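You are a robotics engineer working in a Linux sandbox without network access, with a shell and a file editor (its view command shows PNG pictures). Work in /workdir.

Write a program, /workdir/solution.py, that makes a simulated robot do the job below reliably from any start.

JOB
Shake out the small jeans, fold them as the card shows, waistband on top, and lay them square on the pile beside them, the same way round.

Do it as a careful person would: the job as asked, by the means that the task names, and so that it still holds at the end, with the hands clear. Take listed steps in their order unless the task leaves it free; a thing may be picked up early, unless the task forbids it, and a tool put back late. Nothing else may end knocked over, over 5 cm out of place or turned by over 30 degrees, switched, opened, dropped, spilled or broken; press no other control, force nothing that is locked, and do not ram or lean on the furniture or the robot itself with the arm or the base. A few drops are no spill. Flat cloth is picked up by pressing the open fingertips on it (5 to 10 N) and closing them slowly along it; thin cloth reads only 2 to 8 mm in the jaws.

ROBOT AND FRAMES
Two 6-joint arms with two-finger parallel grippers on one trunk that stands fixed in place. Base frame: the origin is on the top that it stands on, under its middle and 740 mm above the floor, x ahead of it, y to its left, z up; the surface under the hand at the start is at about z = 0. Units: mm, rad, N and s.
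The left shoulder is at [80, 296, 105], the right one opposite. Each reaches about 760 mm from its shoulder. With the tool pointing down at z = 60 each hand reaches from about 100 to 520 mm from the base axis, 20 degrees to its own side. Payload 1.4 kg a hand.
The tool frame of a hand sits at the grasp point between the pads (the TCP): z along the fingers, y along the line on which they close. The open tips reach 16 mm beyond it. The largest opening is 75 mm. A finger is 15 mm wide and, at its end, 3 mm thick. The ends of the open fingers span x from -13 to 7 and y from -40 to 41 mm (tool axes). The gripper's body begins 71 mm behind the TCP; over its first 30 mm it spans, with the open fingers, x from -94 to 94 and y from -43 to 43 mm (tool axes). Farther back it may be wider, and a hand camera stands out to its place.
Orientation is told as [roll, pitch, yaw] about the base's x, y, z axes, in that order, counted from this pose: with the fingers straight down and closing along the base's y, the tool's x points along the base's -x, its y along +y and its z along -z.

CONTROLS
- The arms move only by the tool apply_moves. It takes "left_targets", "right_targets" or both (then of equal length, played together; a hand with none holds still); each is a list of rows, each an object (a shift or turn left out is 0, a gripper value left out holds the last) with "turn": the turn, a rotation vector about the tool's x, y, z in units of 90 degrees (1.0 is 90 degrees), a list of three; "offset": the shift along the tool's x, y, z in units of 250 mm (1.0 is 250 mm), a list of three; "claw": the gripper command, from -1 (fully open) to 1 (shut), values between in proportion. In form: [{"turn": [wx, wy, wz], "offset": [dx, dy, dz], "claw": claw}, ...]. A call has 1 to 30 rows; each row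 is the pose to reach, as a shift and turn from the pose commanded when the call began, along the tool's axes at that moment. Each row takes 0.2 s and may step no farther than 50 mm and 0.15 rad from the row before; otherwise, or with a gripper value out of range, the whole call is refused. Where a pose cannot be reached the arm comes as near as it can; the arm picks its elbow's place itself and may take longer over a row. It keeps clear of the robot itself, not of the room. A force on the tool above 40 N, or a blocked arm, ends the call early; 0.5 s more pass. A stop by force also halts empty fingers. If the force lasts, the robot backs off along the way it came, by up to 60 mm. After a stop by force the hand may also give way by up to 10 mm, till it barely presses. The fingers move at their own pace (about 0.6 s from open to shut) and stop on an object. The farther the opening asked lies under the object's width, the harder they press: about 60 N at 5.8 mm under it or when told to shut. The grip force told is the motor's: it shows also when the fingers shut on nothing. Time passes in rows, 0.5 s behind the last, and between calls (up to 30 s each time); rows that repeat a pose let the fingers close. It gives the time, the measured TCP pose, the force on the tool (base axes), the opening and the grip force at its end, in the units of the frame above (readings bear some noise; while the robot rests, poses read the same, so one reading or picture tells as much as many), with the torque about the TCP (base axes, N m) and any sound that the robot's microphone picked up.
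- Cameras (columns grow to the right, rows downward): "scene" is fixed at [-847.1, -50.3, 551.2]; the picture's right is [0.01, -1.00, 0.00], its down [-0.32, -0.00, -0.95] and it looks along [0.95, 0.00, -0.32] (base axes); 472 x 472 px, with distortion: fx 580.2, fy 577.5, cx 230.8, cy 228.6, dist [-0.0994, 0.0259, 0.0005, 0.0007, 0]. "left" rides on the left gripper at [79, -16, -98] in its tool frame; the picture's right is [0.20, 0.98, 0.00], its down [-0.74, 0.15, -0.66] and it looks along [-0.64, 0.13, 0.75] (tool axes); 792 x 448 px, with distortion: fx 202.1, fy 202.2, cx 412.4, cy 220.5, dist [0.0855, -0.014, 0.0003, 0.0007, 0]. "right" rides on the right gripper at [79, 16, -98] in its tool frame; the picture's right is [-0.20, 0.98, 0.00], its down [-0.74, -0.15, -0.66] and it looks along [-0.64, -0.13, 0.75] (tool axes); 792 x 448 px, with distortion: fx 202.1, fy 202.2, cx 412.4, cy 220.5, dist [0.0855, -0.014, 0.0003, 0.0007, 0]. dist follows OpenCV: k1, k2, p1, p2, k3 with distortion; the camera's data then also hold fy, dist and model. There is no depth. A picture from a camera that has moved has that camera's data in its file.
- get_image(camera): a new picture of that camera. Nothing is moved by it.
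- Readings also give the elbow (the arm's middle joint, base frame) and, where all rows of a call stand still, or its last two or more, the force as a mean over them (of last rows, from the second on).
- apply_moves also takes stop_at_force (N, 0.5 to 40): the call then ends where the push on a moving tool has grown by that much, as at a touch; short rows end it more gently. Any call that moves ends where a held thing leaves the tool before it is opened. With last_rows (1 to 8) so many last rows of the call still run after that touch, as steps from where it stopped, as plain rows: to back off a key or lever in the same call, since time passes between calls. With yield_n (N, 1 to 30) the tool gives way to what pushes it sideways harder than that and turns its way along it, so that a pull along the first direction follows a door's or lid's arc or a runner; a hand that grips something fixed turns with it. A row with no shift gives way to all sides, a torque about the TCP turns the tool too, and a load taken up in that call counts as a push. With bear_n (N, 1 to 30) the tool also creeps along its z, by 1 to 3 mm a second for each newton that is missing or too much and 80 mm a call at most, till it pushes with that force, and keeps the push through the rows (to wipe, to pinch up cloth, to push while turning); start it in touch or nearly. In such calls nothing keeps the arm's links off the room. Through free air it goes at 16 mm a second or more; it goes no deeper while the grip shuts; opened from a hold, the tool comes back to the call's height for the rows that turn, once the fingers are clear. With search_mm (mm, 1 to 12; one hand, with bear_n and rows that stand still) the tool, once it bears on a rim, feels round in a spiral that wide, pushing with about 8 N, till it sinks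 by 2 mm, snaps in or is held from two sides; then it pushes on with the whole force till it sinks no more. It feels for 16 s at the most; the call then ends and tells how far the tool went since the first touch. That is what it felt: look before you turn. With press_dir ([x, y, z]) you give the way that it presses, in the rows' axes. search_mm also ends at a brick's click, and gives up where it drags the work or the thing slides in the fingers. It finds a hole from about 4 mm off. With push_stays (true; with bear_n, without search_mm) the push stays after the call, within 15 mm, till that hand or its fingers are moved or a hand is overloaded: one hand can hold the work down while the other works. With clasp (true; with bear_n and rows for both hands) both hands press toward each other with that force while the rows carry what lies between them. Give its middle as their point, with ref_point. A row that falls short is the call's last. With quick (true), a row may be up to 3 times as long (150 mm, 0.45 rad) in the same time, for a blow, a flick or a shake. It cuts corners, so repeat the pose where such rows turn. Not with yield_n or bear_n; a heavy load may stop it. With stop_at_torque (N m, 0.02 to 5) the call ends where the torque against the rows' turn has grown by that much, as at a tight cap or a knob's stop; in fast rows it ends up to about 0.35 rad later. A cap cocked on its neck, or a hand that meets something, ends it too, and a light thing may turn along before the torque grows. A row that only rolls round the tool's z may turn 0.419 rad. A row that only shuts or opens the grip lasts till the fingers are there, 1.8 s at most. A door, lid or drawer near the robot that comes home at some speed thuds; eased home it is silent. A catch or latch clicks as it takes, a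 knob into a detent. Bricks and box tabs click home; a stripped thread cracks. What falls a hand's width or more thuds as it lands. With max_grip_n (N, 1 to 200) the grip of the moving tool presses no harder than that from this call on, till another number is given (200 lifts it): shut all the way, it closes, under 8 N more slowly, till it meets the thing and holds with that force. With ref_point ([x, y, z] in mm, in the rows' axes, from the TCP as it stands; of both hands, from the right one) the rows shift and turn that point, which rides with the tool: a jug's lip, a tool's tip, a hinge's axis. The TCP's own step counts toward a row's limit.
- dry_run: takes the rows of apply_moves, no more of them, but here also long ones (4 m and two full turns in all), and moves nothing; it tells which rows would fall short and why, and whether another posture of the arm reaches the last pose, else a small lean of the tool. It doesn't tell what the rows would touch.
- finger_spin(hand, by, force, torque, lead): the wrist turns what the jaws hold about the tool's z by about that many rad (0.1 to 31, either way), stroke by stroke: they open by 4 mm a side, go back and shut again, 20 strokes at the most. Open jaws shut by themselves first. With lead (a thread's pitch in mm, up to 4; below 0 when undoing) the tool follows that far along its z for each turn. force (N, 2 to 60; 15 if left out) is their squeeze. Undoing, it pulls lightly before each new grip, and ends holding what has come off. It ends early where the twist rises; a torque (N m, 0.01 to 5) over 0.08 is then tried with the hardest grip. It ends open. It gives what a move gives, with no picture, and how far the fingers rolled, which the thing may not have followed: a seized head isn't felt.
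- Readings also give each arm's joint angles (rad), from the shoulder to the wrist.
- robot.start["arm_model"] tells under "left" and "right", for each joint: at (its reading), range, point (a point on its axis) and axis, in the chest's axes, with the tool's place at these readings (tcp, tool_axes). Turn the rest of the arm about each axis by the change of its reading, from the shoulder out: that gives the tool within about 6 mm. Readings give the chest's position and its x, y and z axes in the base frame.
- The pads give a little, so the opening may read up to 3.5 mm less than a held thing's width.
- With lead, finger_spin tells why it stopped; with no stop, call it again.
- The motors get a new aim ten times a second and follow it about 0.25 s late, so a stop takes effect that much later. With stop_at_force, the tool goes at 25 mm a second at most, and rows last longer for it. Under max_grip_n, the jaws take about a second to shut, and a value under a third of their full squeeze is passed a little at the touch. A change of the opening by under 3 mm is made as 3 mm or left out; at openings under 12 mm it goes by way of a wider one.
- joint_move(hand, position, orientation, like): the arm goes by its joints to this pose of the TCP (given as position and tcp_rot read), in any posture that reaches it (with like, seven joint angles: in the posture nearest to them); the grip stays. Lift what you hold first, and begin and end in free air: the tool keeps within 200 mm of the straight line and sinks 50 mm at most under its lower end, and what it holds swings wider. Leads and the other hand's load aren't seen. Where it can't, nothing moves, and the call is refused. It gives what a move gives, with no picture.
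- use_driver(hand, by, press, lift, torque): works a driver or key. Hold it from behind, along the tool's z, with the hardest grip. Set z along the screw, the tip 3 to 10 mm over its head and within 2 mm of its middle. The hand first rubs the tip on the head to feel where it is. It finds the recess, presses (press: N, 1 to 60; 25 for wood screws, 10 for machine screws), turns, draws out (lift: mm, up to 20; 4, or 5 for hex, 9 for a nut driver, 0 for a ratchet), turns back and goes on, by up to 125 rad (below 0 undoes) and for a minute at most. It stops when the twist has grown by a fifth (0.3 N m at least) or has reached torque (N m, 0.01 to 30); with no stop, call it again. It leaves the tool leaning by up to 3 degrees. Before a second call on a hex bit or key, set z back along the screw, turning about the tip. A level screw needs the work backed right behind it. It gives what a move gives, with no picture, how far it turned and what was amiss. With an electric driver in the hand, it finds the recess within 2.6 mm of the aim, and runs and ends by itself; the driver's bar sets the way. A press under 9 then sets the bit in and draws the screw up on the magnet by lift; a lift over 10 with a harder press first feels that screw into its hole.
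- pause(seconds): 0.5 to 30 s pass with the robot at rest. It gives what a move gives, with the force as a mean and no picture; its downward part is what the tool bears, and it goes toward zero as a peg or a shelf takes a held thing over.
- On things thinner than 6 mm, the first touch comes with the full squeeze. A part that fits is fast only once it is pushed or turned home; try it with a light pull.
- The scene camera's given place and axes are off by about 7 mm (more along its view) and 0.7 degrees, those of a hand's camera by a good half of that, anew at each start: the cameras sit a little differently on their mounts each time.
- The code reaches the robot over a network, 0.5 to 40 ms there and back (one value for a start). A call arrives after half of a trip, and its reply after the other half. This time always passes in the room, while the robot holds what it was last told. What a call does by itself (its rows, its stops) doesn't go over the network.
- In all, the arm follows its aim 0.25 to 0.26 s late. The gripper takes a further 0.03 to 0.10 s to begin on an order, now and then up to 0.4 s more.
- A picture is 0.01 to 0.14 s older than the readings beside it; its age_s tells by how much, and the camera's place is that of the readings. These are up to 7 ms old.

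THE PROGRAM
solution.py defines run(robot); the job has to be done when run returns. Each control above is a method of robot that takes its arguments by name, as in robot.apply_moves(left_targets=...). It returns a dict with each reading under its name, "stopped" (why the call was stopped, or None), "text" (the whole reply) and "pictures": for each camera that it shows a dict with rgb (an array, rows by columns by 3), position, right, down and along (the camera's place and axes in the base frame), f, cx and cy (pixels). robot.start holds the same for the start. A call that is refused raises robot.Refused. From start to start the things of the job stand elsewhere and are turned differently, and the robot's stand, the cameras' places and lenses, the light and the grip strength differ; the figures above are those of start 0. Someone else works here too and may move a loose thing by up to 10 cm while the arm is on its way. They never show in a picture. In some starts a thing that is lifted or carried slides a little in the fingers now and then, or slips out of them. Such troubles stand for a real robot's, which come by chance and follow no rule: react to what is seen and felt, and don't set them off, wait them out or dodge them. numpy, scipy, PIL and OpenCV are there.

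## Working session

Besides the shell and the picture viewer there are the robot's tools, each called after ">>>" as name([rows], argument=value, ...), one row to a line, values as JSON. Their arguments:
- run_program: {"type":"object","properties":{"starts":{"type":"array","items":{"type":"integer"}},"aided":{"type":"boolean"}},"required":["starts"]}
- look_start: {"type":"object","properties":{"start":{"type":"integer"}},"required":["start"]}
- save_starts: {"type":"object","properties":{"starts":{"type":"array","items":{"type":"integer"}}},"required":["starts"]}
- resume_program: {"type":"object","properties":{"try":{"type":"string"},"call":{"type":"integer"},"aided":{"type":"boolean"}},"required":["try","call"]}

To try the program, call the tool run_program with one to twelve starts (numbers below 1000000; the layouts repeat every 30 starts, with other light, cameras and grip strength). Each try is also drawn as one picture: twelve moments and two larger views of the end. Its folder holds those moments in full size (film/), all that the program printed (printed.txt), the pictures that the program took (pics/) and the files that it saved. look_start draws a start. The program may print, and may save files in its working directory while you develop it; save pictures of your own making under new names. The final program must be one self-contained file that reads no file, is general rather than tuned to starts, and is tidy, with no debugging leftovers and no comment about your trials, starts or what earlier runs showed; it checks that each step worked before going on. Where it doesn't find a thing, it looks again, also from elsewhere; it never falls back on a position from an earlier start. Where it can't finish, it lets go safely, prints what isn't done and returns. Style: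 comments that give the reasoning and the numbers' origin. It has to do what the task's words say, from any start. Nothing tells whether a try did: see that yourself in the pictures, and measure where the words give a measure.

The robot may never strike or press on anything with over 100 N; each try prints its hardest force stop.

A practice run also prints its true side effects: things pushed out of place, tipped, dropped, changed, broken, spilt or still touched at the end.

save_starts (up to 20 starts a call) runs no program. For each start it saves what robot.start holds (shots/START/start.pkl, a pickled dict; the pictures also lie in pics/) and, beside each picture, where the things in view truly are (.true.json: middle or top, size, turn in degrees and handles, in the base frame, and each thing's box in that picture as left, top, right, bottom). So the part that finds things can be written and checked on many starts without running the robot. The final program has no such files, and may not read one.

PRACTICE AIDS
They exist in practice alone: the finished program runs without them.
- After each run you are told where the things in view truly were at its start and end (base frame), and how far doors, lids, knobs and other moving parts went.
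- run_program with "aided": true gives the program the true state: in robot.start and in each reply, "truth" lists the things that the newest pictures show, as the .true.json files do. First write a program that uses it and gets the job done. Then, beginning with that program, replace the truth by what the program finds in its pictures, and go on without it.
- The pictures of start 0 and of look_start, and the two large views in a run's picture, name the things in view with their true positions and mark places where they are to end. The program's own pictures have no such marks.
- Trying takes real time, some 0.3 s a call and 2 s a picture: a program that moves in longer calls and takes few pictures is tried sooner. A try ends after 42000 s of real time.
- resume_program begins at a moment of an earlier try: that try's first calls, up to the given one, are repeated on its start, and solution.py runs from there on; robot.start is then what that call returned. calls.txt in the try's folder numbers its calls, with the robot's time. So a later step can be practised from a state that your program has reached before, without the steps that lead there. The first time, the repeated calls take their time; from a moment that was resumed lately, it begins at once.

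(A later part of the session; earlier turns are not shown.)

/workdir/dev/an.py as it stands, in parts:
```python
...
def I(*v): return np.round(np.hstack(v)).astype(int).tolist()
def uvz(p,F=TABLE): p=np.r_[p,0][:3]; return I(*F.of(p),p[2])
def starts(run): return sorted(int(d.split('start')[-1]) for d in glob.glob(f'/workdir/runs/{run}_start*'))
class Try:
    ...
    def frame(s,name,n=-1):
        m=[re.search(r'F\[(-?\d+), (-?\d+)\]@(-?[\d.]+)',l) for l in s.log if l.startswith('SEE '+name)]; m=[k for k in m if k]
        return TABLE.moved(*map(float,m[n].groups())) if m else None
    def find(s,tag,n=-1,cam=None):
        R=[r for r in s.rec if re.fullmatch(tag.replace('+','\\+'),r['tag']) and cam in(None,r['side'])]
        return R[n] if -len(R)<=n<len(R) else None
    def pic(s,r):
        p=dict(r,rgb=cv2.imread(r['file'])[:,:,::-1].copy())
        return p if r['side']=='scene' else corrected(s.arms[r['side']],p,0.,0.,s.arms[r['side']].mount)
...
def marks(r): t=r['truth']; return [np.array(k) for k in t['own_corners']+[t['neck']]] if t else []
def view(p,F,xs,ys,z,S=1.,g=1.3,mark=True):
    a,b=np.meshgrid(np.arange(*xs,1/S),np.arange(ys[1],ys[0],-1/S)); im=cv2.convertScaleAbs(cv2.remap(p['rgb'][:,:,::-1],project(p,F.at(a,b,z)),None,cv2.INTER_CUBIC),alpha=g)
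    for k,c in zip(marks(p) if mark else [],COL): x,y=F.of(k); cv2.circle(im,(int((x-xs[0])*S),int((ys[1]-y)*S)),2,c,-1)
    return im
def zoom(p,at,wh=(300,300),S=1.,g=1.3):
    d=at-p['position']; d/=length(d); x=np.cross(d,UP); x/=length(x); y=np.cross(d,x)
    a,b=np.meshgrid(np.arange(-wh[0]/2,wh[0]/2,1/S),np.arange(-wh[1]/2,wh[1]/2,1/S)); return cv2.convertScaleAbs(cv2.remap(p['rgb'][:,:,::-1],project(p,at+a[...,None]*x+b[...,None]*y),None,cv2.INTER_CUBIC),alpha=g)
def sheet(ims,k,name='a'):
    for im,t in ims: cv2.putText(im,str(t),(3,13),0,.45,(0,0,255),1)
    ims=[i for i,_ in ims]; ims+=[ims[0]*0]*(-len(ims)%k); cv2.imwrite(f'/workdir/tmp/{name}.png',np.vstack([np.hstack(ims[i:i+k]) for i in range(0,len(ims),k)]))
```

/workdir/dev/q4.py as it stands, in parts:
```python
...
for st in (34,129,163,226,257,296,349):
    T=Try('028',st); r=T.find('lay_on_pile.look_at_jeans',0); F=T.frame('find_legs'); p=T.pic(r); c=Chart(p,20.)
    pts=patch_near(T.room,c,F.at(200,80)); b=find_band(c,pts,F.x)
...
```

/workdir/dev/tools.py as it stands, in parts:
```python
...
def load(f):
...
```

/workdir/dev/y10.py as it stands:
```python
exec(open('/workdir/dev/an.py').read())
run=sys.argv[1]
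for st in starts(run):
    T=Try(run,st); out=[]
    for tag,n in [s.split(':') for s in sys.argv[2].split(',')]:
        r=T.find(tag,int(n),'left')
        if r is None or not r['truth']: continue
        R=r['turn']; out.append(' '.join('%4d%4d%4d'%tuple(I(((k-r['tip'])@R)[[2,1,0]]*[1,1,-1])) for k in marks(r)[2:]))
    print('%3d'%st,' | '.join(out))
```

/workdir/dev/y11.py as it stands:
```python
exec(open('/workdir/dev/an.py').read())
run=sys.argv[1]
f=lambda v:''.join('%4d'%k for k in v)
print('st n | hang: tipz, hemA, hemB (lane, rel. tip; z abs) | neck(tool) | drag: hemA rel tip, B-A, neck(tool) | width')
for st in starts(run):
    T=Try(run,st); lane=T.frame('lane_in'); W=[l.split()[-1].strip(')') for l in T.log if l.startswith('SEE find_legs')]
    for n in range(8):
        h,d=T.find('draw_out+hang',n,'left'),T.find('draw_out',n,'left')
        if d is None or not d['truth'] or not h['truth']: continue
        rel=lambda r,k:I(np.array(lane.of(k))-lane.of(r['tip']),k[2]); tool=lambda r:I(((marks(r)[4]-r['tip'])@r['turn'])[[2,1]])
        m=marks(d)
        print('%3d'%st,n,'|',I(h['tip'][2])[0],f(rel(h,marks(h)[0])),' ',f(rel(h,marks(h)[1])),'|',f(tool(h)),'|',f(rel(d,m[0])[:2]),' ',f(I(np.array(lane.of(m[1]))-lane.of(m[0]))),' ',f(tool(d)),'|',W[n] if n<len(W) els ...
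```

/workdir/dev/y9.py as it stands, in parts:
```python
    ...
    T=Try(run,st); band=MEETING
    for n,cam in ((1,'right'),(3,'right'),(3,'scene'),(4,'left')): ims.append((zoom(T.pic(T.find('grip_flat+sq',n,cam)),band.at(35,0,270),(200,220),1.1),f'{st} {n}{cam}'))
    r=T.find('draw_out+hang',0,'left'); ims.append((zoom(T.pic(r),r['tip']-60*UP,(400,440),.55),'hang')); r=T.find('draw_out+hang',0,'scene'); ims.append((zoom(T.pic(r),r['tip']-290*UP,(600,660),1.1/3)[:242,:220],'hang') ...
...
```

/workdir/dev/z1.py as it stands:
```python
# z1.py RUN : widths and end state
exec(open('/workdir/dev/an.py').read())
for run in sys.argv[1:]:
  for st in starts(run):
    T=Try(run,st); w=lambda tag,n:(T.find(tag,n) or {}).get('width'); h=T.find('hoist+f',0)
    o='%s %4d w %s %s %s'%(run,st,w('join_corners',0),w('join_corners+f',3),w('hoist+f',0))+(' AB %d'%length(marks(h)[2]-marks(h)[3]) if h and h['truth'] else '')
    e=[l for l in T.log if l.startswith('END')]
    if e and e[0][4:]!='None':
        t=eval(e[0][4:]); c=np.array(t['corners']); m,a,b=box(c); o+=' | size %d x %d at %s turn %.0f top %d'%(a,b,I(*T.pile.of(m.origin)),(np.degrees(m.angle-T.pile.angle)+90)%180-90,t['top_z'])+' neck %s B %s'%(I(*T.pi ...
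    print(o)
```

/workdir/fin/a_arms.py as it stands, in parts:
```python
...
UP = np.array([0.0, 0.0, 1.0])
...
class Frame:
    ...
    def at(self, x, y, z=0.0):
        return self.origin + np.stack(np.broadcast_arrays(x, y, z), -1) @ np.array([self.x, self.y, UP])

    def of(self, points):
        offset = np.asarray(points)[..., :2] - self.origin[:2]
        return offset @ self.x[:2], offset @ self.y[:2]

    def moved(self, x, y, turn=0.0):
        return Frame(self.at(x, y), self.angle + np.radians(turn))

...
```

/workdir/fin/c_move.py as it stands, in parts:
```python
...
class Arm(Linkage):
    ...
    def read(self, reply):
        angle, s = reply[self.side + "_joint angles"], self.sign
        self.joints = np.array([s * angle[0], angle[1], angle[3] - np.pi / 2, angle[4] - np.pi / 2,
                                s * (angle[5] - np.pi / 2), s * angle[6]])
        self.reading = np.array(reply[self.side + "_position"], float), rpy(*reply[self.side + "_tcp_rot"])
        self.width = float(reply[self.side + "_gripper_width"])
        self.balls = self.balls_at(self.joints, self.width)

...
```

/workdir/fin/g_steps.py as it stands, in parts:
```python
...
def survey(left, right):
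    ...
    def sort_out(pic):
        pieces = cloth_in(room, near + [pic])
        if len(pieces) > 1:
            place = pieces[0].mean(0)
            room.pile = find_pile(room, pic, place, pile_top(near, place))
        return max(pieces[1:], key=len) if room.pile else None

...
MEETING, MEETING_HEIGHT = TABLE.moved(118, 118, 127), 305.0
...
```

>>> run_program(starts=[27,32,83,105,134,153,200,210,261,282,305,352], aided=true)

```text
start 27: the program ran to its end; ended at 282 s after 198 calls; force stops 0; side effects: none; picture: runs/036_start27/film.png
truly, at the start (base frame, mm): small jeans middle [196.0, -109.0, 19.0], its own corners (two of the hem, then the upper outer ends) [[179.0, -400.0, 10.0], [289.0, -143.0, 5.0], [277.0, -147.0, 8.0], [190.0, -67.0, 2.0]], the middle of its top edge [274.0, -51.0, 3.0], 39% lying open; folded small jeans middle [494.0, -481.0, 64.0], turned -45.0 degrees; folded small jeans middle [484.0, -484.0, 39.0], turned -44.0 degrees; folded small jeans middle [495.0, -481.0, 13.0], turned -46.0 degrees; jeans folding card middle [436.0, 13.0, 133.0], turned -57.0 degrees
truly, at the end (base frame, mm): small jeans middle [496.0, -470.0, 93.0], its own corners (two of the hem, then the upper outer ends) [[434.0, -462.0, 79.0], [464.0, -481.0, 83.0], [537.0, -371.0, 119.0], [528.0, -372.0, 102.0]], the middle of its top edge [592.0, -465.0, 102.0], 26% lying open; folded small jeans middle [494.0, -481.0, 64.0], turned -45.0 degrees; jeans folding card middle [436.0, 13.0, 133.0], turned -57.0 degrees; folded small jeans middle [485.0, -483.0, 39.0], turned -44.0 degrees; folded small jeans middle [496.0, -481.0, 13.0], turned -46.0 degrees

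start 32: the program ran to its end; ended at 219 s after 162 calls; force stops 0; side effects: none; picture: runs/036_start32/film.png
truly, at the start (base frame, mm): small jeans middle [198.0, -84.0, 19.0], its own corners (two of the hem, then the upper outer ends) [[123.0, -365.0, 10.0], [282.0, -135.0, 5.0], [270.0, -137.0, 8.0], [200.0, -41.0, 2.0]], the middle of its top edge [286.0, -42.0, 3.0], 39% lying open; folded small jeans middle [494.0, -481.0, 64.0], turned -45.0 degrees; folded small jeans middle [484.0, -484.0, 39.0], turned -44.0 degrees; folded small jeans middle [495.0, -481.0, 13.0], turned -46.0 degrees; jeans folding card middle [465.0, 30.0, 133.0], turned -46.0 degrees
truly, at the end (base frame, mm): small jeans middle [514.0, -484.0, 92.0], its own corners (two of the hem, then the upper outer ends) [[447.0, -501.0, 82.0], [464.0, -495.0, 83.0], [529.0, -383.0, 111.0], [519.0, -398.0, 99.0]], the middle of its top edge [621.0, -438.0, 92.0], 23% lying open; folded small jeans middle [494.0, -481.0, 64.0], turned -45.0 degrees; folded small jeans middle [484.0, -484.0, 39.0], turned -44.0 degrees; folded small jeans middle [495.0, -481.0, 13.0], turned -46.0 degrees; jeans folding card middle [465.0, 30.0, 133.0], turned -46.0 degrees

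start 83: the program ran to its end; ended at 327 s after 244 calls; force stops 0; side effects: none; picture: runs/036_start83/film.png
truly, at the start (base frame, mm): small jeans middle [217.0, -116.0, 19.0], its own corners (two of the hem, then the upper outer ends) [[184.0, -405.0, 10.0], [308.0, -154.0, 5.0], [296.0, -157.0, 8.0], [213.0, -73.0, 2.0]], the middle of its top edge [298.0, -62.0, 3.0], 39% lying open; folded small jeans middle [494.0, -481.0, 64.0], turned -45.0 degrees; folded small jeans middle [484.0, -484.0, 39.0], turned -44.0 degrees; jeans folding card middle [556.0, -111.0, 133.0], turned -32.0 degrees; folded small jeans middle [495.0, -481.0, 13.0], turned -46.0 degrees
truly, at the end (base frame, mm): small jeans middle [510.0, -482.0, 93.0], its own corners (two of the hem, then the upper outer ends) [[423.0, -465.0, 81.0], [429.0, -500.0, 79.0], [552.0, -399.0, 117.0], [565.0, -397.0, 106.0]], the middle of its top edge [569.0, -501.0, 100.0], 21% lying open; folded small jeans middle [498.0, -489.0, 64.0], turned -53.0 degrees; folded small jeans middle [493.0, -485.0, 39.0], turned -48.0 degrees; folded small jeans middle [500.0, -485.0, 13.0], turned -49.0 degrees; jeans folding card middle [557.0, -110.0, 133.0], turned -33.0 degrees

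start 105: the program ran to its end; ended at 211 s after 151 calls; force stops 0; side effects: none; picture: runs/036_start105/film.png
truly, at the start (base frame, mm): small jeans middle [214.0, -73.0, 19.0], its own corners (two of the hem, then the upper outer ends) [[195.0, -364.0, 10.0], [306.0, -107.0, 5.0], [295.0, -111.0, 8.0], [208.0, -31.0, 2.0]], the middle of its top edge [292.0, -16.0, 3.0], 39% lying open; folded small jeans middle [494.0, -481.0, 64.0], turned -45.0 degrees; folded small jeans middle [484.0, -484.0, 39.0], turned -44.0 degrees; folded small jeans middle [495.0, -481.0, 13.0], turned -46.0 degrees; jeans folding card middle [425.0, 17.0, 133.0], turned -55.0 degrees
truly, at the end (base frame, mm): small jeans middle [516.0, -485.0, 92.0], its own corners (two of the hem, then the upper outer ends) [[472.0, -480.0, 78.0], [460.0, -511.0, 79.0], [553.0, -385.0, 119.0], [543.0, -392.0, 103.0]], the middle of its top edge [640.0, -443.0, 87.0], 22% lying open; folded small jeans middle [498.0, -480.0, 64.0], turned -49.0 degrees; folded small jeans middle [491.0, -480.0, 39.0], turned -47.0 degrees; folded small jeans middle [501.0, -480.0, 13.0], turned -50.0 degrees; jeans folding card middle [436.0, 26.0, 133.0], turned -54.0 degrees

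start 134: the program ran to its end; ended at 212 s after 150 calls; force stops 0; side effects: none; picture: runs/036_start134/film.png
truly, at the start (base frame, mm): small jeans middle [220.0, -109.0, 19.0], its own corners (two of the hem, then the upper outer ends) [[117.0, -382.0, 10.0], [299.0, -169.0, 5.0], [286.0, -169.0, 8.0], [226.0, -67.0, 2.0]], the middle of its top edge [311.0, -77.0, 3.0], 39% lying open; folded small jeans middle [494.0, -481.0, 64.0], turned -45.0 degrees; folded small jeans middle [484.0, -484.0, 39.0], turned -44.0 degrees; folded small jeans middle [495.0, -481.0, 13.0], turned -46.0 degrees; jeans folding card middle [475.0, -13.0, 133.0], turned -44.0 degrees
truly, at the end (base frame, mm): small jeans middle [510.0, -465.0, 92.0], its own corners (two of the hem, then the upper outer ends) [[463.0, -464.0, 79.0], [458.0, -456.0, 82.0], [556.0, -368.0, 123.0], [534.0, -370.0, 110.0]], the middle of its top edge [633.0, -429.0, 92.0], 24% lying open; folded small jeans middle [494.0, -481.0, 64.0], turned -45.0 degrees; folded small jeans middle [485.0, -483.0, 39.0], turned -44.0 degrees; folded small jeans middle [496.0, -481.0, 13.0], turned -47.0 degrees; jeans folding card middle [475.0, -13.0, 133.0], turned -44.0 degrees

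start 153: the program ran to its end; ended at 243 s after 177 calls; force stops 0; side effects: none; picture: runs/036_start153/film.png
truly, at the start (base frame, mm): small jeans middle [235.0, -140.0, 19.0], its own corners (two of the hem, then the upper outer ends) [[274.0, -428.0, 10.0], [332.0, -155.0, 5.0], [322.0, -161.0, 8.0], [221.0, -99.0, 2.0]], the middle of its top edge [300.0, -68.0, 3.0], 39% lying open; folded small jeans middle [494.0, -481.0, 64.0], turned -45.0 degrees; folded small jeans middle [484.0, -484.0, 39.0], turned -44.0 degrees; folded small jeans middle [495.0, -481.0, 13.0], turned -46.0 degrees; jeans folding card middle [386.0, 21.0, 133.0], turned -43.0 degrees
truly, at the end (base frame, mm): small jeans middle [501.0, -480.0, 93.0], its own corners (two of the hem, then the upper outer ends) [[412.0, -504.0, 81.0], [427.0, -499.0, 83.0], [592.0, -406.0, 122.0], [550.0, -383.0, 115.0]], the middle of its top edge [619.0, -477.0, 81.0], 22% lying open; folded small jeans middle [494.0, -481.0, 64.0], turned -45.0 degrees; jeans folding card middle [391.0, 27.0, 133.0], turned -42.0 degrees; folded small jeans middle [484.0, -484.0, 39.0], turned -44.0 degrees; folded small jeans middle [495.0, -481.0, 13.0], turned -46.0 degrees

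start 200: the program ran to its end; ended at 234 s after 164 calls; force stops 0; side effects: none; picture: runs/036_start200/film.png
truly, at the start (base frame, mm): small jeans middle [297.0, -219.0, 19.0], its own corners (two of the hem, then the upper outer ends) [[271.0, -509.0, 10.0], [389.0, -256.0, 5.0], [377.0, -259.0, 8.0], [292.0, -177.0, 2.0]], the middle of its top edge [377.0, -164.0, 3.0], 39% lying open; jeans folding card middle [536.0, -94.0, 133.0], turned -43.0 degrees; folded small jeans middle [529.0, -516.0, 64.0], turned -45.0 degrees; folded small jeans middle [520.0, -519.0, 39.0], turned -44.0 degrees; folded small jeans middle [531.0, -516.0, 13.0], turned -46.0 degrees
truly, at the end (base frame, mm): small jeans middle [540.0, -504.0, 94.0], its own corners (two of the hem, then the upper outer ends) [[514.0, -507.0, 78.0], [504.0, -484.0, 85.0], [624.0, -440.0, 110.0], [576.0, -421.0, 113.0]], the middle of its top edge [636.0, -523.0, 95.0], 24% lying open; folded small jeans middle [529.0, -516.0, 64.0], turned -45.0 degrees; folded small jeans middle [520.0, -519.0, 39.0], turned -44.0 degrees; folded small jeans middle [531.0, -516.0, 13.0], turned -46.0 degrees

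start 210: the program ran to its end; ended at 267 s after 186 calls; force stops 0; side effects: none; picture: runs/036_start210/film.png
truly, at the start (base frame, mm): small jeans middle [211.0, -97.0, 19.0], its own corners (two of the hem, then the upper outer ends) [[241.0, -387.0, 9.0], [308.0, -116.0, 5.0], [297.0, -121.0, 8.0], [198.0, -57.0, 2.0]], the middle of its top edge [279.0, -27.0, 3.0], 39% lying open; folded small jeans middle [459.0, -445.0, 64.0], turned -45.0 degrees; folded small jeans middle [449.0, -448.0, 39.0], turned -44.0 degrees; folded small jeans middle [460.0, -445.0, 13.0], turned -46.0 degrees; jeans folding card middle [509.0, -61.0, 133.0], turned -51.0 degrees
truly, at the end (base frame, mm): small jeans middle [473.0, -439.0, 94.0], its own corners (two of the hem, then the upper outer ends) [[393.0, -416.0, 84.0], [419.0, -456.0, 79.0], [492.0, -341.0, 116.0], [446.0, -372.0, 109.0]], the middle of its top edge [547.0, -403.0, 92.0], 24% lying open; folded small jeans middle [460.0, -444.0, 64.0], turned -50.0 degrees; folded small jeans middle [449.0, -448.0, 39.0], turned -44.0 degrees; folded small jeans middle [460.0, -445.0, 13.0], turned -47.0 degrees; jeans folding card middle [509.0, -61.0, 133.0], turned -51.0 degrees

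start 261: the program ran to its end; ended at 307 s after 213 calls; force stops 0; side effects: none; picture: runs/036_start261/film.png
truly, at the start (base frame, mm): small jeans middle [201.0, -65.0, 19.0], its own corners (two of the hem, then the upper outer ends) [[181.0, -355.0, 9.0], [293.0, -100.0, 5.0], [282.0, -103.0, 8.0], [196.0, -22.0, 2.0]], the middle of its top edge [280.0, -8.0, 4.0], 39% lying open; folded small jeans middle [494.0, -481.0, 64.0], turned -45.0 degrees; jeans folding card middle [505.0, -97.0, 133.0], turned -45.0 degrees; folded small jeans middle [484.0, -484.0, 39.0], turned -44.0 degrees; folded small jeans middle [495.0, -481.0, 13.0], turned -46.0 degrees
truly, at the end (base frame, mm): small jeans middle [488.0, -478.0, 93.0], its own corners (two of the hem, then the upper outer ends) [[418.0, -476.0, 78.0], [431.0, -509.0, 85.0], [556.0, -381.0, 116.0], [518.0, -373.0, 101.0]], the middle of its top edge [560.0, -440.0, 94.0], 23% lying open; folded small jeans middle [494.0, -481.0, 64.0], turned -45.0 degrees; folded small jeans middle [484.0, -484.0, 39.0], turned -44.0 degrees; folded small jeans middle [495.0, -481.0, 13.0], turned -46.0 degrees; jeans folding card middle [515.0, -89.0, 133.0], turned -47.0 degrees

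start 282: the program ran to its end; ended at 208 s after 149 calls; force stops 0; side effects: none; picture: runs/036_start282/film.png
truly, at the start (base frame, mm): small jeans middle [217.0, -128.0, 19.0], its own corners (two of the hem, then the upper outer ends) [[225.0, -419.0, 10.0], [312.0, -153.0, 5.0], [301.0, -158.0, 8.0], [207.0, -86.0, 2.0]], the middle of its top edge [290.0, -63.0, 3.0], 39% lying open; folded small jeans middle [529.0, -516.0, 64.0], turned -45.0 degrees; folded small jeans middle [520.0, -519.0, 39.0], turned -44.0 degrees; folded small jeans middle [531.0, -516.0, 13.0], turned -46.0 degrees; jeans folding card middle [578.0, -46.0, 133.0], turned -45.0 degrees
truly, at the end (base frame, mm): small jeans middle [540.0, -525.0, 94.0], its own corners (two of the hem, then the upper outer ends) [[474.0, -521.0, 82.0], [492.0, -533.0, 83.0], [591.0, -428.0, 128.0], [578.0, -444.0, 110.0]], the middle of its top edge [669.0, -499.0, 92.0], 23% lying open; folded small jeans middle [529.0, -516.0, 64.0], turned -45.0 degrees; folded small jeans middle [520.0, -519.0, 39.0], turned -44.0 degrees; folded small jeans middle [531.0, -516.0, 13.0], turned -46.0 degrees; jeans folding card middle [578.0, -46.0, 133.0], turned -45.0 degrees

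start 305: the program ran to its end; ended at 217 s after 151 calls; force stops 0; side effects: none; picture: runs/036_start305/film.png
truly, at the start (base frame, mm): small jeans middle [214.0, -103.0, 19.0], its own corners (two of the hem, then the upper outer ends) [[251.0, -392.0, 10.0], [312.0, -119.0, 5.0], [301.0, -125.0, 8.0], [200.0, -63.0, 2.0]], the middle of its top edge [280.0, -31.0, 3.0], 39% lying open; folded small jeans middle [494.0, -481.0, 64.0], turned -45.0 degrees; folded small jeans middle [484.0, -484.0, 39.0], turned -44.0 degrees; folded small jeans middle [495.0, -481.0, 13.0], turned -46.0 degrees; jeans folding card middle [491.0, -3.0, 133.0], turned -49.0 degrees
truly, at the end (base frame, mm): small jeans middle [494.0, -478.0, 92.0], its own corners (two of the hem, then the upper outer ends) [[426.0, -489.0, 79.0], [418.0, -474.0, 79.0], [549.0, -383.0, 120.0], [535.0, -388.0, 107.0]], the middle of its top edge [626.0, -451.0, 85.0], 23% lying open; folded small jeans middle [494.0, -481.0, 64.0], turned -45.0 degrees; folded small jeans middle [484.0, -484.0, 39.0], turned -44.0 degrees; jeans folding card middle [491.0, -3.0, 133.0], turned -49.0 degrees; folded small jeans middle [495.0, -481.0, 13.0], turned -46.0 degrees

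start 352: the program ran to its end; ended at 216 s after 148 calls; force stops 0; side effects: none; picture: runs/036_start352/film.png
truly, at the start (base frame, mm): small jeans middle [228.0, -111.0, 19.0], its own corners (two of the hem, then the upper outer ends) [[234.0, -402.0, 10.0], [323.0, -138.0, 5.0], [312.0, -142.0, 8.0], [219.0, -70.0, 2.0]], the middle of its top edge [301.0, -47.0, 3.0], 39% lying open; folded small jeans middle [494.0, -481.0, 64.0], turned -45.0 degrees; folded small jeans middle [484.0, -484.0, 39.0], turned -44.0 degrees; jeans folding card middle [532.0, -91.0, 133.0], turned -49.0 degrees; folded small jeans middle [495.0, -481.0, 13.0], turned -46.0 degrees
truly, at the end (base frame, mm): small jeans middle [507.0, -490.0, 92.0], its own corners (two of the hem, then the upper outer ends) [[448.0, -503.0, 79.0], [427.0, -515.0, 79.0], [546.0, -396.0, 123.0], [550.0, -401.0, 106.0]], the middle of its top edge [634.0, -459.0, 95.0], 22% lying open; folded small jeans middle [494.0, -479.0, 64.0], turned -48.0 degrees; folded small jeans middle [485.0, -483.0, 39.0], turned -44.0 degrees; folded small jeans middle [497.0, -480.0, 13.0], turned -47.0 degrees; jeans folding card middle [532.0, -91.0, 133.0], turned -49.0 degrees
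```

```bash
cd /workdir; python3 dev/y11.py 036; sed -i 's/t=eval(e\[0\]\[4:\])/t=eval(e[-1][4:])/' dev/z1.py; python3 dev/z1.py 036; cat > dev/z2.py <<'E'
# z2.py RUN [starts]: fold state + end state sheets
exec(open('/workdir/dev/an.py').read())
run=sys.argv[1]; ims=[]; S=float(os.environ.get('S',.62))
for st in sys.argv[2:] or starts(run):
    T=Try(run,st); r=T.find('lay_on_pile.look_at_jeans',0); e=T.find('(after_run|inspect.*)',-1,'right')
    if r is None: continue
    a=view(T.pic(r),T.frame('find_legs'),(-25,445),(-65,215),20,S)
    b=view(T.pic(e or r),T.pile.moved(0,0,180),(-165,165),(-140,140),102,S); cv2.rectangle(b,I(47*S,55*S),I(283*S,225*S),(0,255,255),1)
    ims.append((np.hstack([a,b]),st))
sheet(ims,3)
E
python3 dev/z2.py 036
```

```text
st n | hang: tipz, hemA, hemB (lane, rel. tip; z abs) | neck(tool) | drag: hemA rel tip, B-A, neck(tool) | width
 27 0 | 638   -7 -68  49     47 -24  84 |   37  78 | -421 -65    126  96     62  46 | 153
 27 1 | 643  -33 -63  52     45  -6  88 |   36  80 | -441 -54    115  96     62  48 | 155
 27 2 | 642  -33 -68  53     45  -1  86 |   34  82 | -437 -61    113  99     62  49 | 159
 27 3 | 636  -34 -71  47     45  -1  80 |   33  83 | -429 -59    124  99     59  52 | 164
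 27 4 | 644  -36 -70  56     53   3  89 |   34  82 | -445 -60    112 104     60  50 | 167
 32 0 | 634   34 -58  51     77 -31  60 |   28  81 | -429 -83     36   3     40  66 | 131
 83 0 | 643   22 -64  69     88  -8  56 |   33  54 | -432 -55     87 112     48  17 | 127
105 0 | 643   30 -73  51     76 -38  66 |   46  69 | -446 -82     68  35     69  21 | 124
134 0 | 644  -39 -31  60     52 -45  62 |   59  31 | -432 -75     37  -2     68   1 | 124
153 0 | 639   55 -52  52     67 -16  86 |   30  79 | -439 -56    115  50     76  30 | 117
200 0 | 648   56 -34  65    113 -24 106 |   25  77 | -434 -58    120  23     56  62 | 128
210 0 | 640   59 -53  67     45  13  92 |   30  84 | -408 -90    130 147     25  76 | 178
210 1 | 641   39 -60  66     49  11  93 |   28  86 | -414 -86    121 140     14  78 | 161
210 2 | 643   38 -41  68     57  24  98 |   19  88 | -418 -78    113 126      7  81 | 149
261 0 | 640   13 -55  62     40 -22  83 |   10  95 | -412 -69    172  76     20  84 | 165
261 1 | 644  -17 -61  65     23 -23  87 |   13  94 | -430 -80    125 103     19  84 | 168
261 2 | 643  -18 -54  64     32 -12  89 |   11  96 | -409 -88    105 122     18  83 | 165
261 3 | 643  -17 -54  64     33 -14  89 |   10  97 | -415 -87    100 121     18  85 | 162
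261 4 | 642  -12 -56  62     35 -11  87 |    8  98 | -402 -92    106 112     14  85 | 160
282 0 | 638  -28 -54  62     52 -32  65 |   47  65 | -441 -94     29  31     61  43 | 125
305 0 | 641   35 -86  59     60 -95  65 |   32  60 | -447-101     30 -15     76  -3 | 113
352 0 | 640   34 -42  53     67 -29  59 |   55  56 | -441 -72     10   2     65  14 | 122
036   27 w 2.7 6.6 7.0 AB 20 | size 229 x 222 at [13, 6] turn -90 top 134 neck [81, -58] B [108, 47]
036   32 w 2.9 4.8 5.1 AB 16 | size 221 x 173 at [6, -22] turn 7 top 122 neck [120, -59] B [94, 45]
036   83 w 4.2 3.3 5.1 AB 24 | size 236 x 153 at [10, -10] turn 3 top 125 neck [39, -67] B [99, 17]
036  105 w 2.6 8.0 7.0 AB 5 | size 224 x 163 at [8, -18] turn 8 top 123 neck [130, -76] B [110, 26]
036  134 w 3.6 5.9 5.9 AB 4 | size 237 x 172 at [12, -4] turn 2 top 124 neck [135, -62] B [124, 36]
036  153 w 2.8 8.4 7.2 AB 7 | size 210 x 188 at [2, -5] turn -6 top 131 neck [91, -86] B [122, -16]
036  200 w 1.9 6.5 4.3 AB 4 | size 241 x 196 at [16, 1] turn -6 top 130 neck [71, -81] B [121, -13]
036  210 w 2.9 5.0 4.8 AB 16 | size 235 x 205 at [19, 0] turn 17 top 144 neck [92, -33] B [97, 50]
036  261 w 2.8 5.0 5.0 AB 6 | size 220 x 193 at [-7, 4] turn 0 top 132 neck [76, -18] B [115, 27]
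036  282 w 2.9 5.9 5.8 AB 11 | size 241 x 155 at [-11, -13] turn 1 top 129 neck [111, -87] B [106, 18]
036  305 w 3.1 6.5 6.5 AB 5 | size 239 x 152 at [-8, -2] turn 2 top 122 neck [115, -72] B [108, 30]
036  352 w 2.8 5.2 4.8 AB 15 | size 235 x 153 at [-6, -17] turn 3 top 123 neck [115, -83] B [97, 23]
```

View /workdir/tmp/a.png

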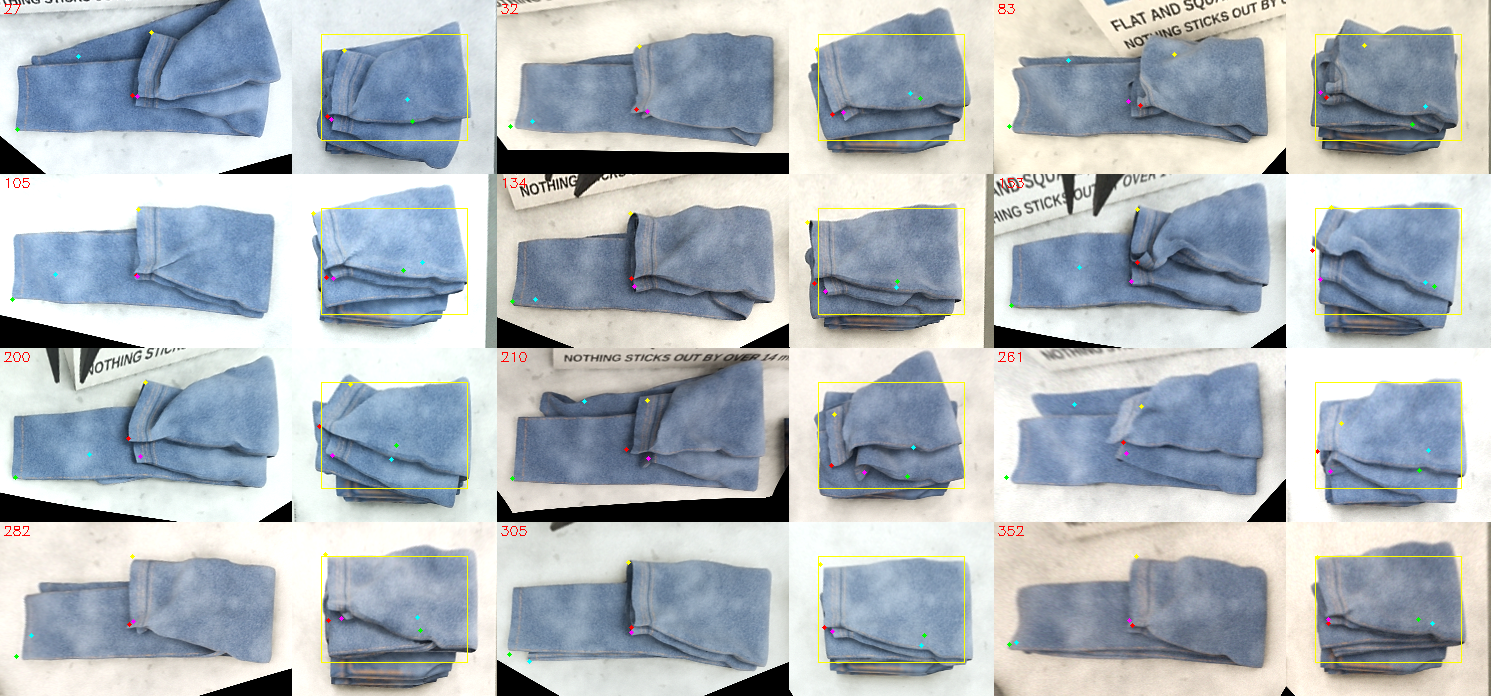

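```bash
cd /workdir; cat > dev/z3.py <<'E'
exec(open('/workdir/dev/an.py').read())
run=sys.argv[1]; ims=[]
for st in sys.argv[2:]:
    T=Try(run,st); band=MEETING
    ims.append((zoom(T.pic(T.find('grip_flat+f',-4,'left')),band.at(0,0,170),(400,400),.55),f'{st} L before'))
    for n in (-2,-1): ims.append((cv2.resize(cv2.convertScaleAbs(cv2.imread(T.find('grip_flat+sq',n,'right')['file'])[::-1,::-1][:,150:598],alpha=1.5),(220,220)),f'R {n}'))
    ims.append((zoom(T.pic(T.find('grip_flat+sq',-2,'left')),band.at(30,0,200),(300,300),220/300),f'L -2'))
    ims.append((zoom(T.pic(T.find('grip_flat+sq',-1,'left')),band.at(30,0,200),(300,300),220/300),f'L -1'))
    ims.append((cv2.resize(cv2.convertScaleAbs(cv2.imread(T.find('draw_out+hang',0,'right')['file'])[::-1,::-1][:,150:598],alpha=1.5),(220,220)),'R hang'))
    r=T.find('draw_out+hang',0,'left'); ims.append((zoom(T.pic(r),r['tip']-260*UP,(600,600),220/600),'hang'))
ims=[(cv2.resize(i,(220,220)),t) for i,t in ims]
sheet(ims,7)
E
python3 dev/z3.py 036 27 200 261 153 305 352; python3 dev/y10.py 036 "hoist+f:-1,grip_flat+sq:-2,grip_flat+sq:-1"; cat > tmp/t.py <<'E'
exec(open('/workdir/dev/an.py').read())
for run in ('034','036'):
  for st in starts(run):
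    T=Try(run,st); print(run,st,[[uvz(k) for k in marks(T.find(t,-1,'left'))[:2]] for t in('hoist+f','grip_flat+sq')])
E
python3 tmp/t.py
```

```text
 27    7  -4  -4   21  -1 -19   26 -79 -83 |   -5  -1   8   18   8   3   97 -10 -51 |  -23   8  42   -2  17  40   75  12 -14
 32   -7  -4   2    4  -2 -10    4 -86 -49 |  -10  -9   5    5   5  -1  101 -24 -30 |  -28  -7  58  -11  11  47   80  -9  14
 83    5  -9 -12   20  -8   6    3 -59 -86 |    0   0 -11   14   3  10   78   8 -67 |  -30   2  17  -12   6  43   42  18 -37
105    0  -5  -4   -3  -3  -8    6 -84 -59 |   -4  -5  -1   -2   8   0   91 -19 -41 |  -24   4  48  -16  18  43   72  -4   4
134    1  -4   6    2  -1  10  -43 -65 -32 |   -6  -8  12   -2   4  19   89 -22 -32 |  -28   1  57  -21  12  51   69  -5   8
153    6   0  -1    3   2   5   27 -78 -59 |    6  -2   2    3   4  11  105  -6 -39 |    3   1  13  -21   9  52   76   4   0
200    8  -3  -7    4  -1  -8   -8 -85 -54 |    6   1   3    3   8   2  106 -17 -28 |  -15   2  43  -23  10  41   76   1  -2
210    2 -10   7   18  -9   2  -10 -95 -52 |    1 -12   8   14   0   8  104 -25 -35 |  -24  -8  51   -5   8  55   81 -11   2
261    1  -1  -1    1   2   5  -14 -79 -48 |   -3  -6   3    0   2  16  106 -20 -24 |  -26  -1  46  -20   8  65   73 -22   8
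282    1   1   6   12   5   3   -2 -86 -38 |   -5  -7  12    7   6  14   97 -20 -20 |  -24  -2  59    1  24  51   71 -21  15
305    5   8   5    2  11   7   -2 -69 -51 |   -7  -3  14   -7   8  21  100  -8 -21 |  -31   0  58  -19  24  50   70   5  14
352    0 -11   1   15 -10  -2  -22 -96 -51 |   -2 -11   1   12   0   4   94 -22 -46 |  -28   2  37   -9   8  40   72  -1 -12
034 27 [[[-50, 153, 9], [-32, 115, 15]], [[4, 105, 1], [32, 88, 1]]]
034 32 [[[-53, 118, 26], [-21, 124, 25]], [[7, 86, 3], [33, 95, 2]]]
034 83 [[[82, 157, 24], [-18, 99, 24]], [[46, 245, 8], [40, 81, 1]]]
034 105 [[[-1, 174, 13], [64, 144, 18]], [[-9, 159, 4], [74, 146, 2]]]
034 134 [[[-33, 151, 24], [-33, 121, 24]], [[-140, 88, 9], [31, 89, 1]]]
034 153 [[[103, 162, 22], [8, 83, 28]], [[102, 146, 3], [30, 71, 1]]]
034 200 [[[45, 172, 17], [54, 92, 20]], [[33, 136, 3], [92, 100, 2]]]
034 210 [[[12, 131, 20], [23, 66, 26]], [[23, 111, 1], [56, 71, 1]]]
034 261 [[[-60, 135, 22], [-47, 97, 34]], [[-68, 147, 6], [-20, 102, 1]]]
034 282 [[[-46, 144, 28], [32, 120, 30]], [[-68, 151, 3], [59, 117, 1]]]
034 305 [[[-47, 183, 33], [-30, 146, 25]], [[-25, 133, 1], [30, 101, 1]]]
034 352 [[[57, 143, 15], [-49, 82, 30]], [[-22, 217, 7], [11, 93, 2]]]
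036 27 [[[-13, 139, 4], [39, 129, 20]], [[83, 100, 2], [83, 120, 1]]]
036 32 [[[-19, 139, 11], [40, 141, 22]], [[52, 129, 2], [65, 190, 1]]]
036 83 [[[-29, 115, 37], [-31, 164, 3]], [[31, 136, 1], [60, 203, 2]]]
036 105 [[[-2, 136, 2], [45, 156, 20]], [[82, 100, 6], [84, 165, 2]]]
036 134 [[[-30, 86, 33], [-21, 137, 25]], [[-1, 122, 1], [-2, 192, 2]]]
036 153 [[[13, 106, 15], [19, 144, 18]], [[98, 96, 6], [94, 134, 1]]]
036 200 [[[-13, 187, 17], [32, 120, 12]], [[69, 168, 9], [107, 127, 1]]]
036 210 [[[-6, 192, 17], [8, 100, 21]], [[39, 190, 9], [97, 88, 1]]]
036 261 [[[11, 116, 16], [16, 137, 12]], [[79, 109, 1], [86, 149, 1]]]
036 282 [[[-33, 100, 25], [13, 157, 24]], [[22, 110, 1], [52, 204, 2]]]
036 305 [[[1, 113, 21], [8, 136, 18]], [[29, 135, 2], [40, 168, 4]]]
036 352 [[[-21, 194, 17], [-45, 104, 29]], [[2, 230, 7], [36, 105, 1]]]
```

View /workdir/tmp/a.png

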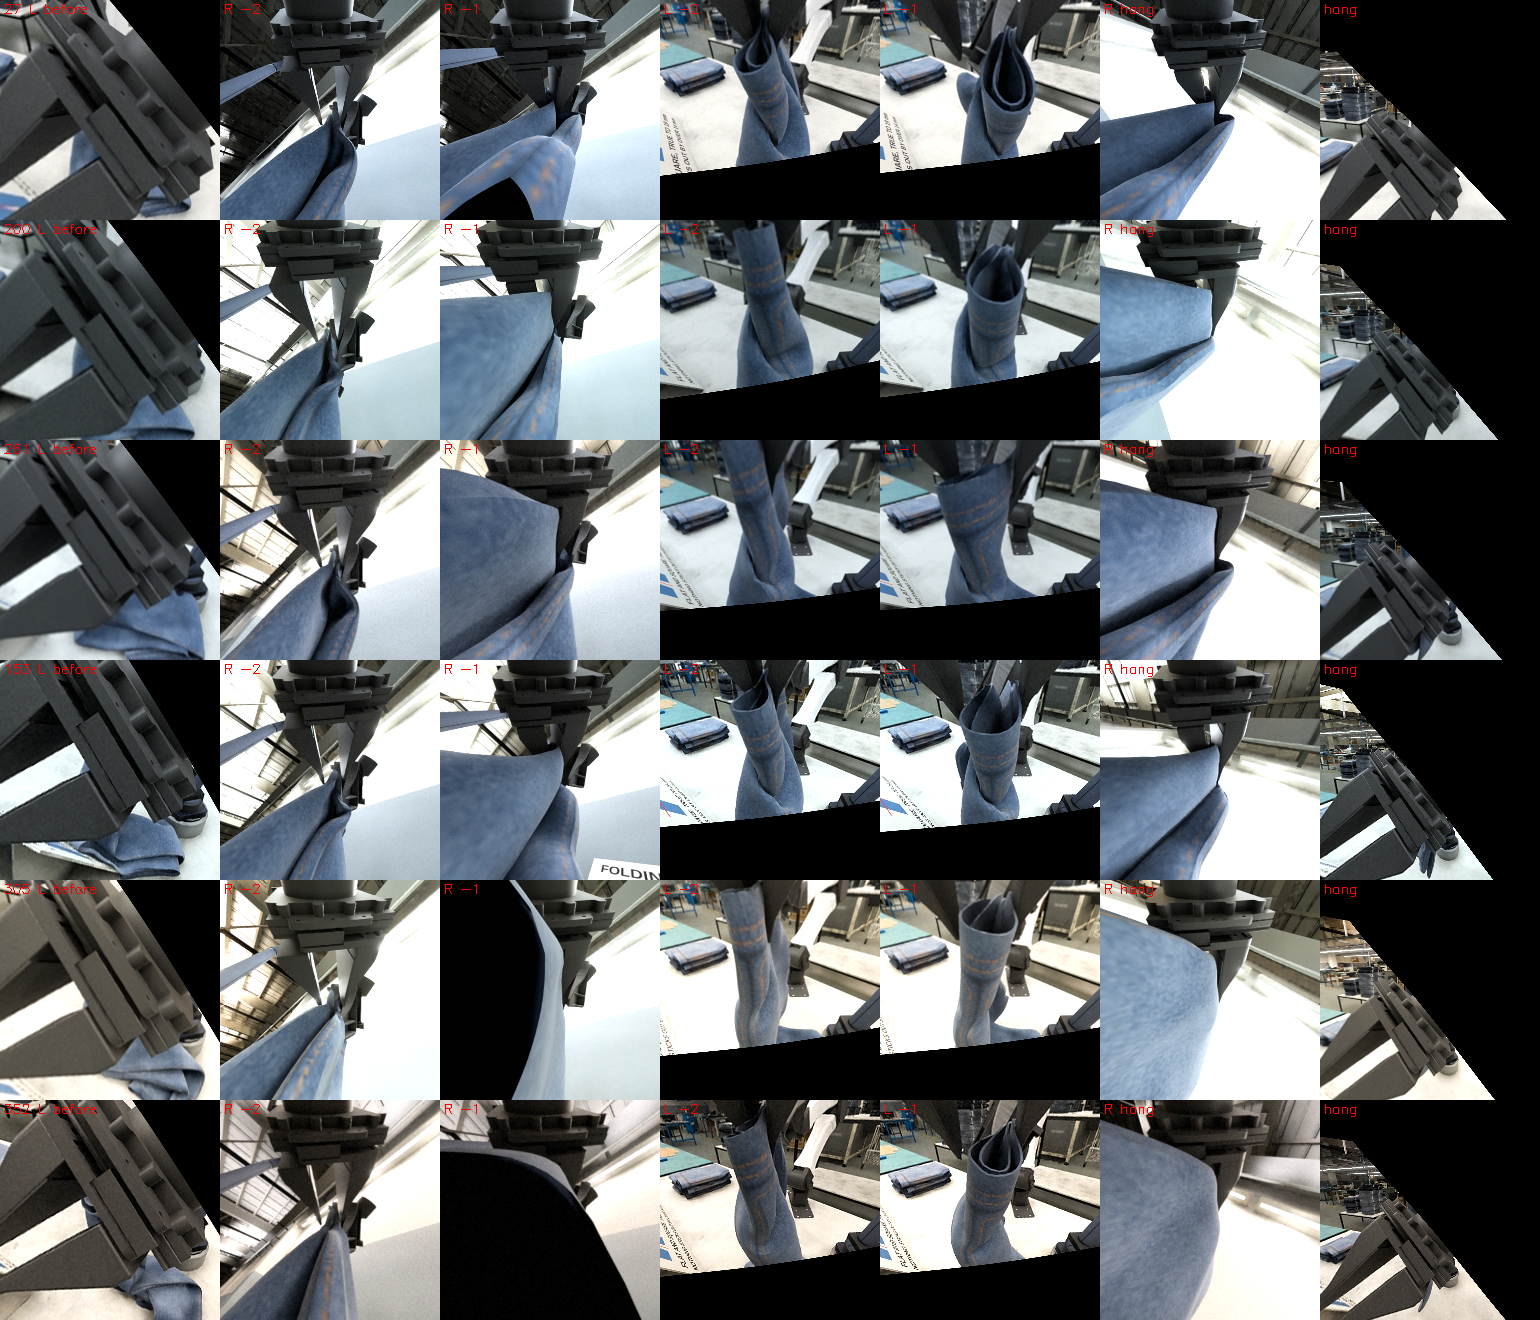

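```bash
cd /workdir
cat > dev/z4.py <<'E'
exec(open('/workdir/dev/an.py').read())
run=sys.argv[1]; ims=[]; S=1.1
for st in sys.argv[2:] or starts(run):
    T=Try(run,st); F=T.pile.moved(0,0,180); o=[]
    for n in (0,-1):
        e=T.find('after_run',n,'right'); p=T.pic(e); b=view(p,F,(-165,165),(-140,140),102,S); cv2.rectangle(b,I(50*S,58*S),I(280*S,222*S),(0,255,255),1)
        for k in e['truth']['corners']: x,y=F.of(np.array(k)); cv2.circle(b,I((x+165)*S,(140-y)*S),3,(255,255,255),1)
        ims.append((b,f"{st} top {e['truth']['top_z']:.0f} cam {I(*F.of(p['position']),p['position'][2])}")); o.append([I(*T.pile.of(np.array(k)),k[2]) for k in e['truth']['corners']])
    f=T.frame('find_pile'); print(st,o[1],'pile seen',I(*T.pile.of(f.origin),np.degrees(f.angle-T.pile.angle)) if f else [l for l in T.log if 'find_pile' in l][-1:],[l.split()[-1] for l in T.log if l.startswith('HELD lay')],[int(r['truth']['top_z']) for r in T.rec if r['tag']=='smooth_down+up' and r['truth']])
sheet(ims,4)
E
python3 dev/z4.py 036 32 105 134 282 305 352; python3 -c "
import json,glob
f=sorted(glob.glob('/workdir/shots/*/pics/*scene*.true.json'))[1]; print(f); print(json.dumps(json.load(open(f)))[:1500])"
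```

```text
32 [[105, 78, 80], [-112, 50, 86], [-93, -122, 90], [123, -61, 99]] pile seen [-1, 5, 0] ['9.0', '10.2'] [128, 128, 121, 121, 122, 122]
105 [[105, 73, 85], [-115, 46, 95], [-91, -115, 96], [130, -76, 87]] pile seen [5, -3, -3] ['11.5'] [123, 123, 123, 123, 123, 123]
134 [[127, 87, 88], [-107, 78, 84], [-104, -94, 94], [133, -65, 100]] pile seen [-1, 10, 0] ['11.6'] [128, 128, 128, 129, 130, 124]
282 [[108, 67, 89], [-133, 59, 96], [-129, -91, 90], [111, -88, 83]] pile seen [-12, 5, 0] ['10.9'] [129, 129, 130, 130, 129, 129]
305 [[107, 74, 89], [-131, 70, 94], [-119, -82, 96], [115, -74, 93]] pile seen [-2, 12, 0] ['11.5'] [122, 122, 122, 122, 122, 122]
352 [[109, 59, 90], [-127, 54, 94], [-108, -98, 86], [115, -86, 87]] pile seen [-9, 0, -2] ['11.2'] [124, 124, 124, 124, 125, 123]
/workdir/shots/1/pics/000_scene.true.json
{"time_s": 0.0, "things": [{"name": "small jeans", "centre": [201.0, -115.0, 19.0], "corners": [[90.0, 29.0, 20.0], [120.0, -395.0, 10.0], [225.0, -391.0, 9.0], [290.0, -23.0, 30.0]], "top_z": 74.0, "own_corners": [[120.0, -395.0, 10.0], [284.0, -168.0, 5.0], [272.0, -169.0, 8.0], [204.0, -72.0, 2.0]], "lies_open": 0.39, "neck": [290.0, -75.0, 3.0], "box": [141, 251, 311, 419]}, {"name": "folded small jeans", "centre": [494.0, -481.0, 64.0], "size": [186.0, 241.0, 26.0], "yaw": -45.0, "tilt": 0, "foot_top_z": [52.0, 77.0], "box": [364, 348, 480, 476]}, {"name": "folded small jeans", "centre": [484.0, -484.0, 39.0], "size": [186.0, 241.0, 26.0], "yaw": -44.0, "tilt": 0, "foot_top_z": [24.0, 53.0], "box": [359, 450, 401, 476]}, {"name": "folded small jeans", "centre": [495.0, -481.0, 13.0], "size": [186.0, 241.0, 26.0], "yaw": -46.0, "tilt": 0, "foot_top_z": [-1.0, 27.0]}, {"name": "jeans folding card", "centre": [471.0, 2.0, 133.0], "size":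 [420.0, 193.0, 265.0], "yaw": -46.0, "tilt": 0, "foot_top_z": [0.0, 265.0], "box": [244, 125, 480, 338]}]}
```

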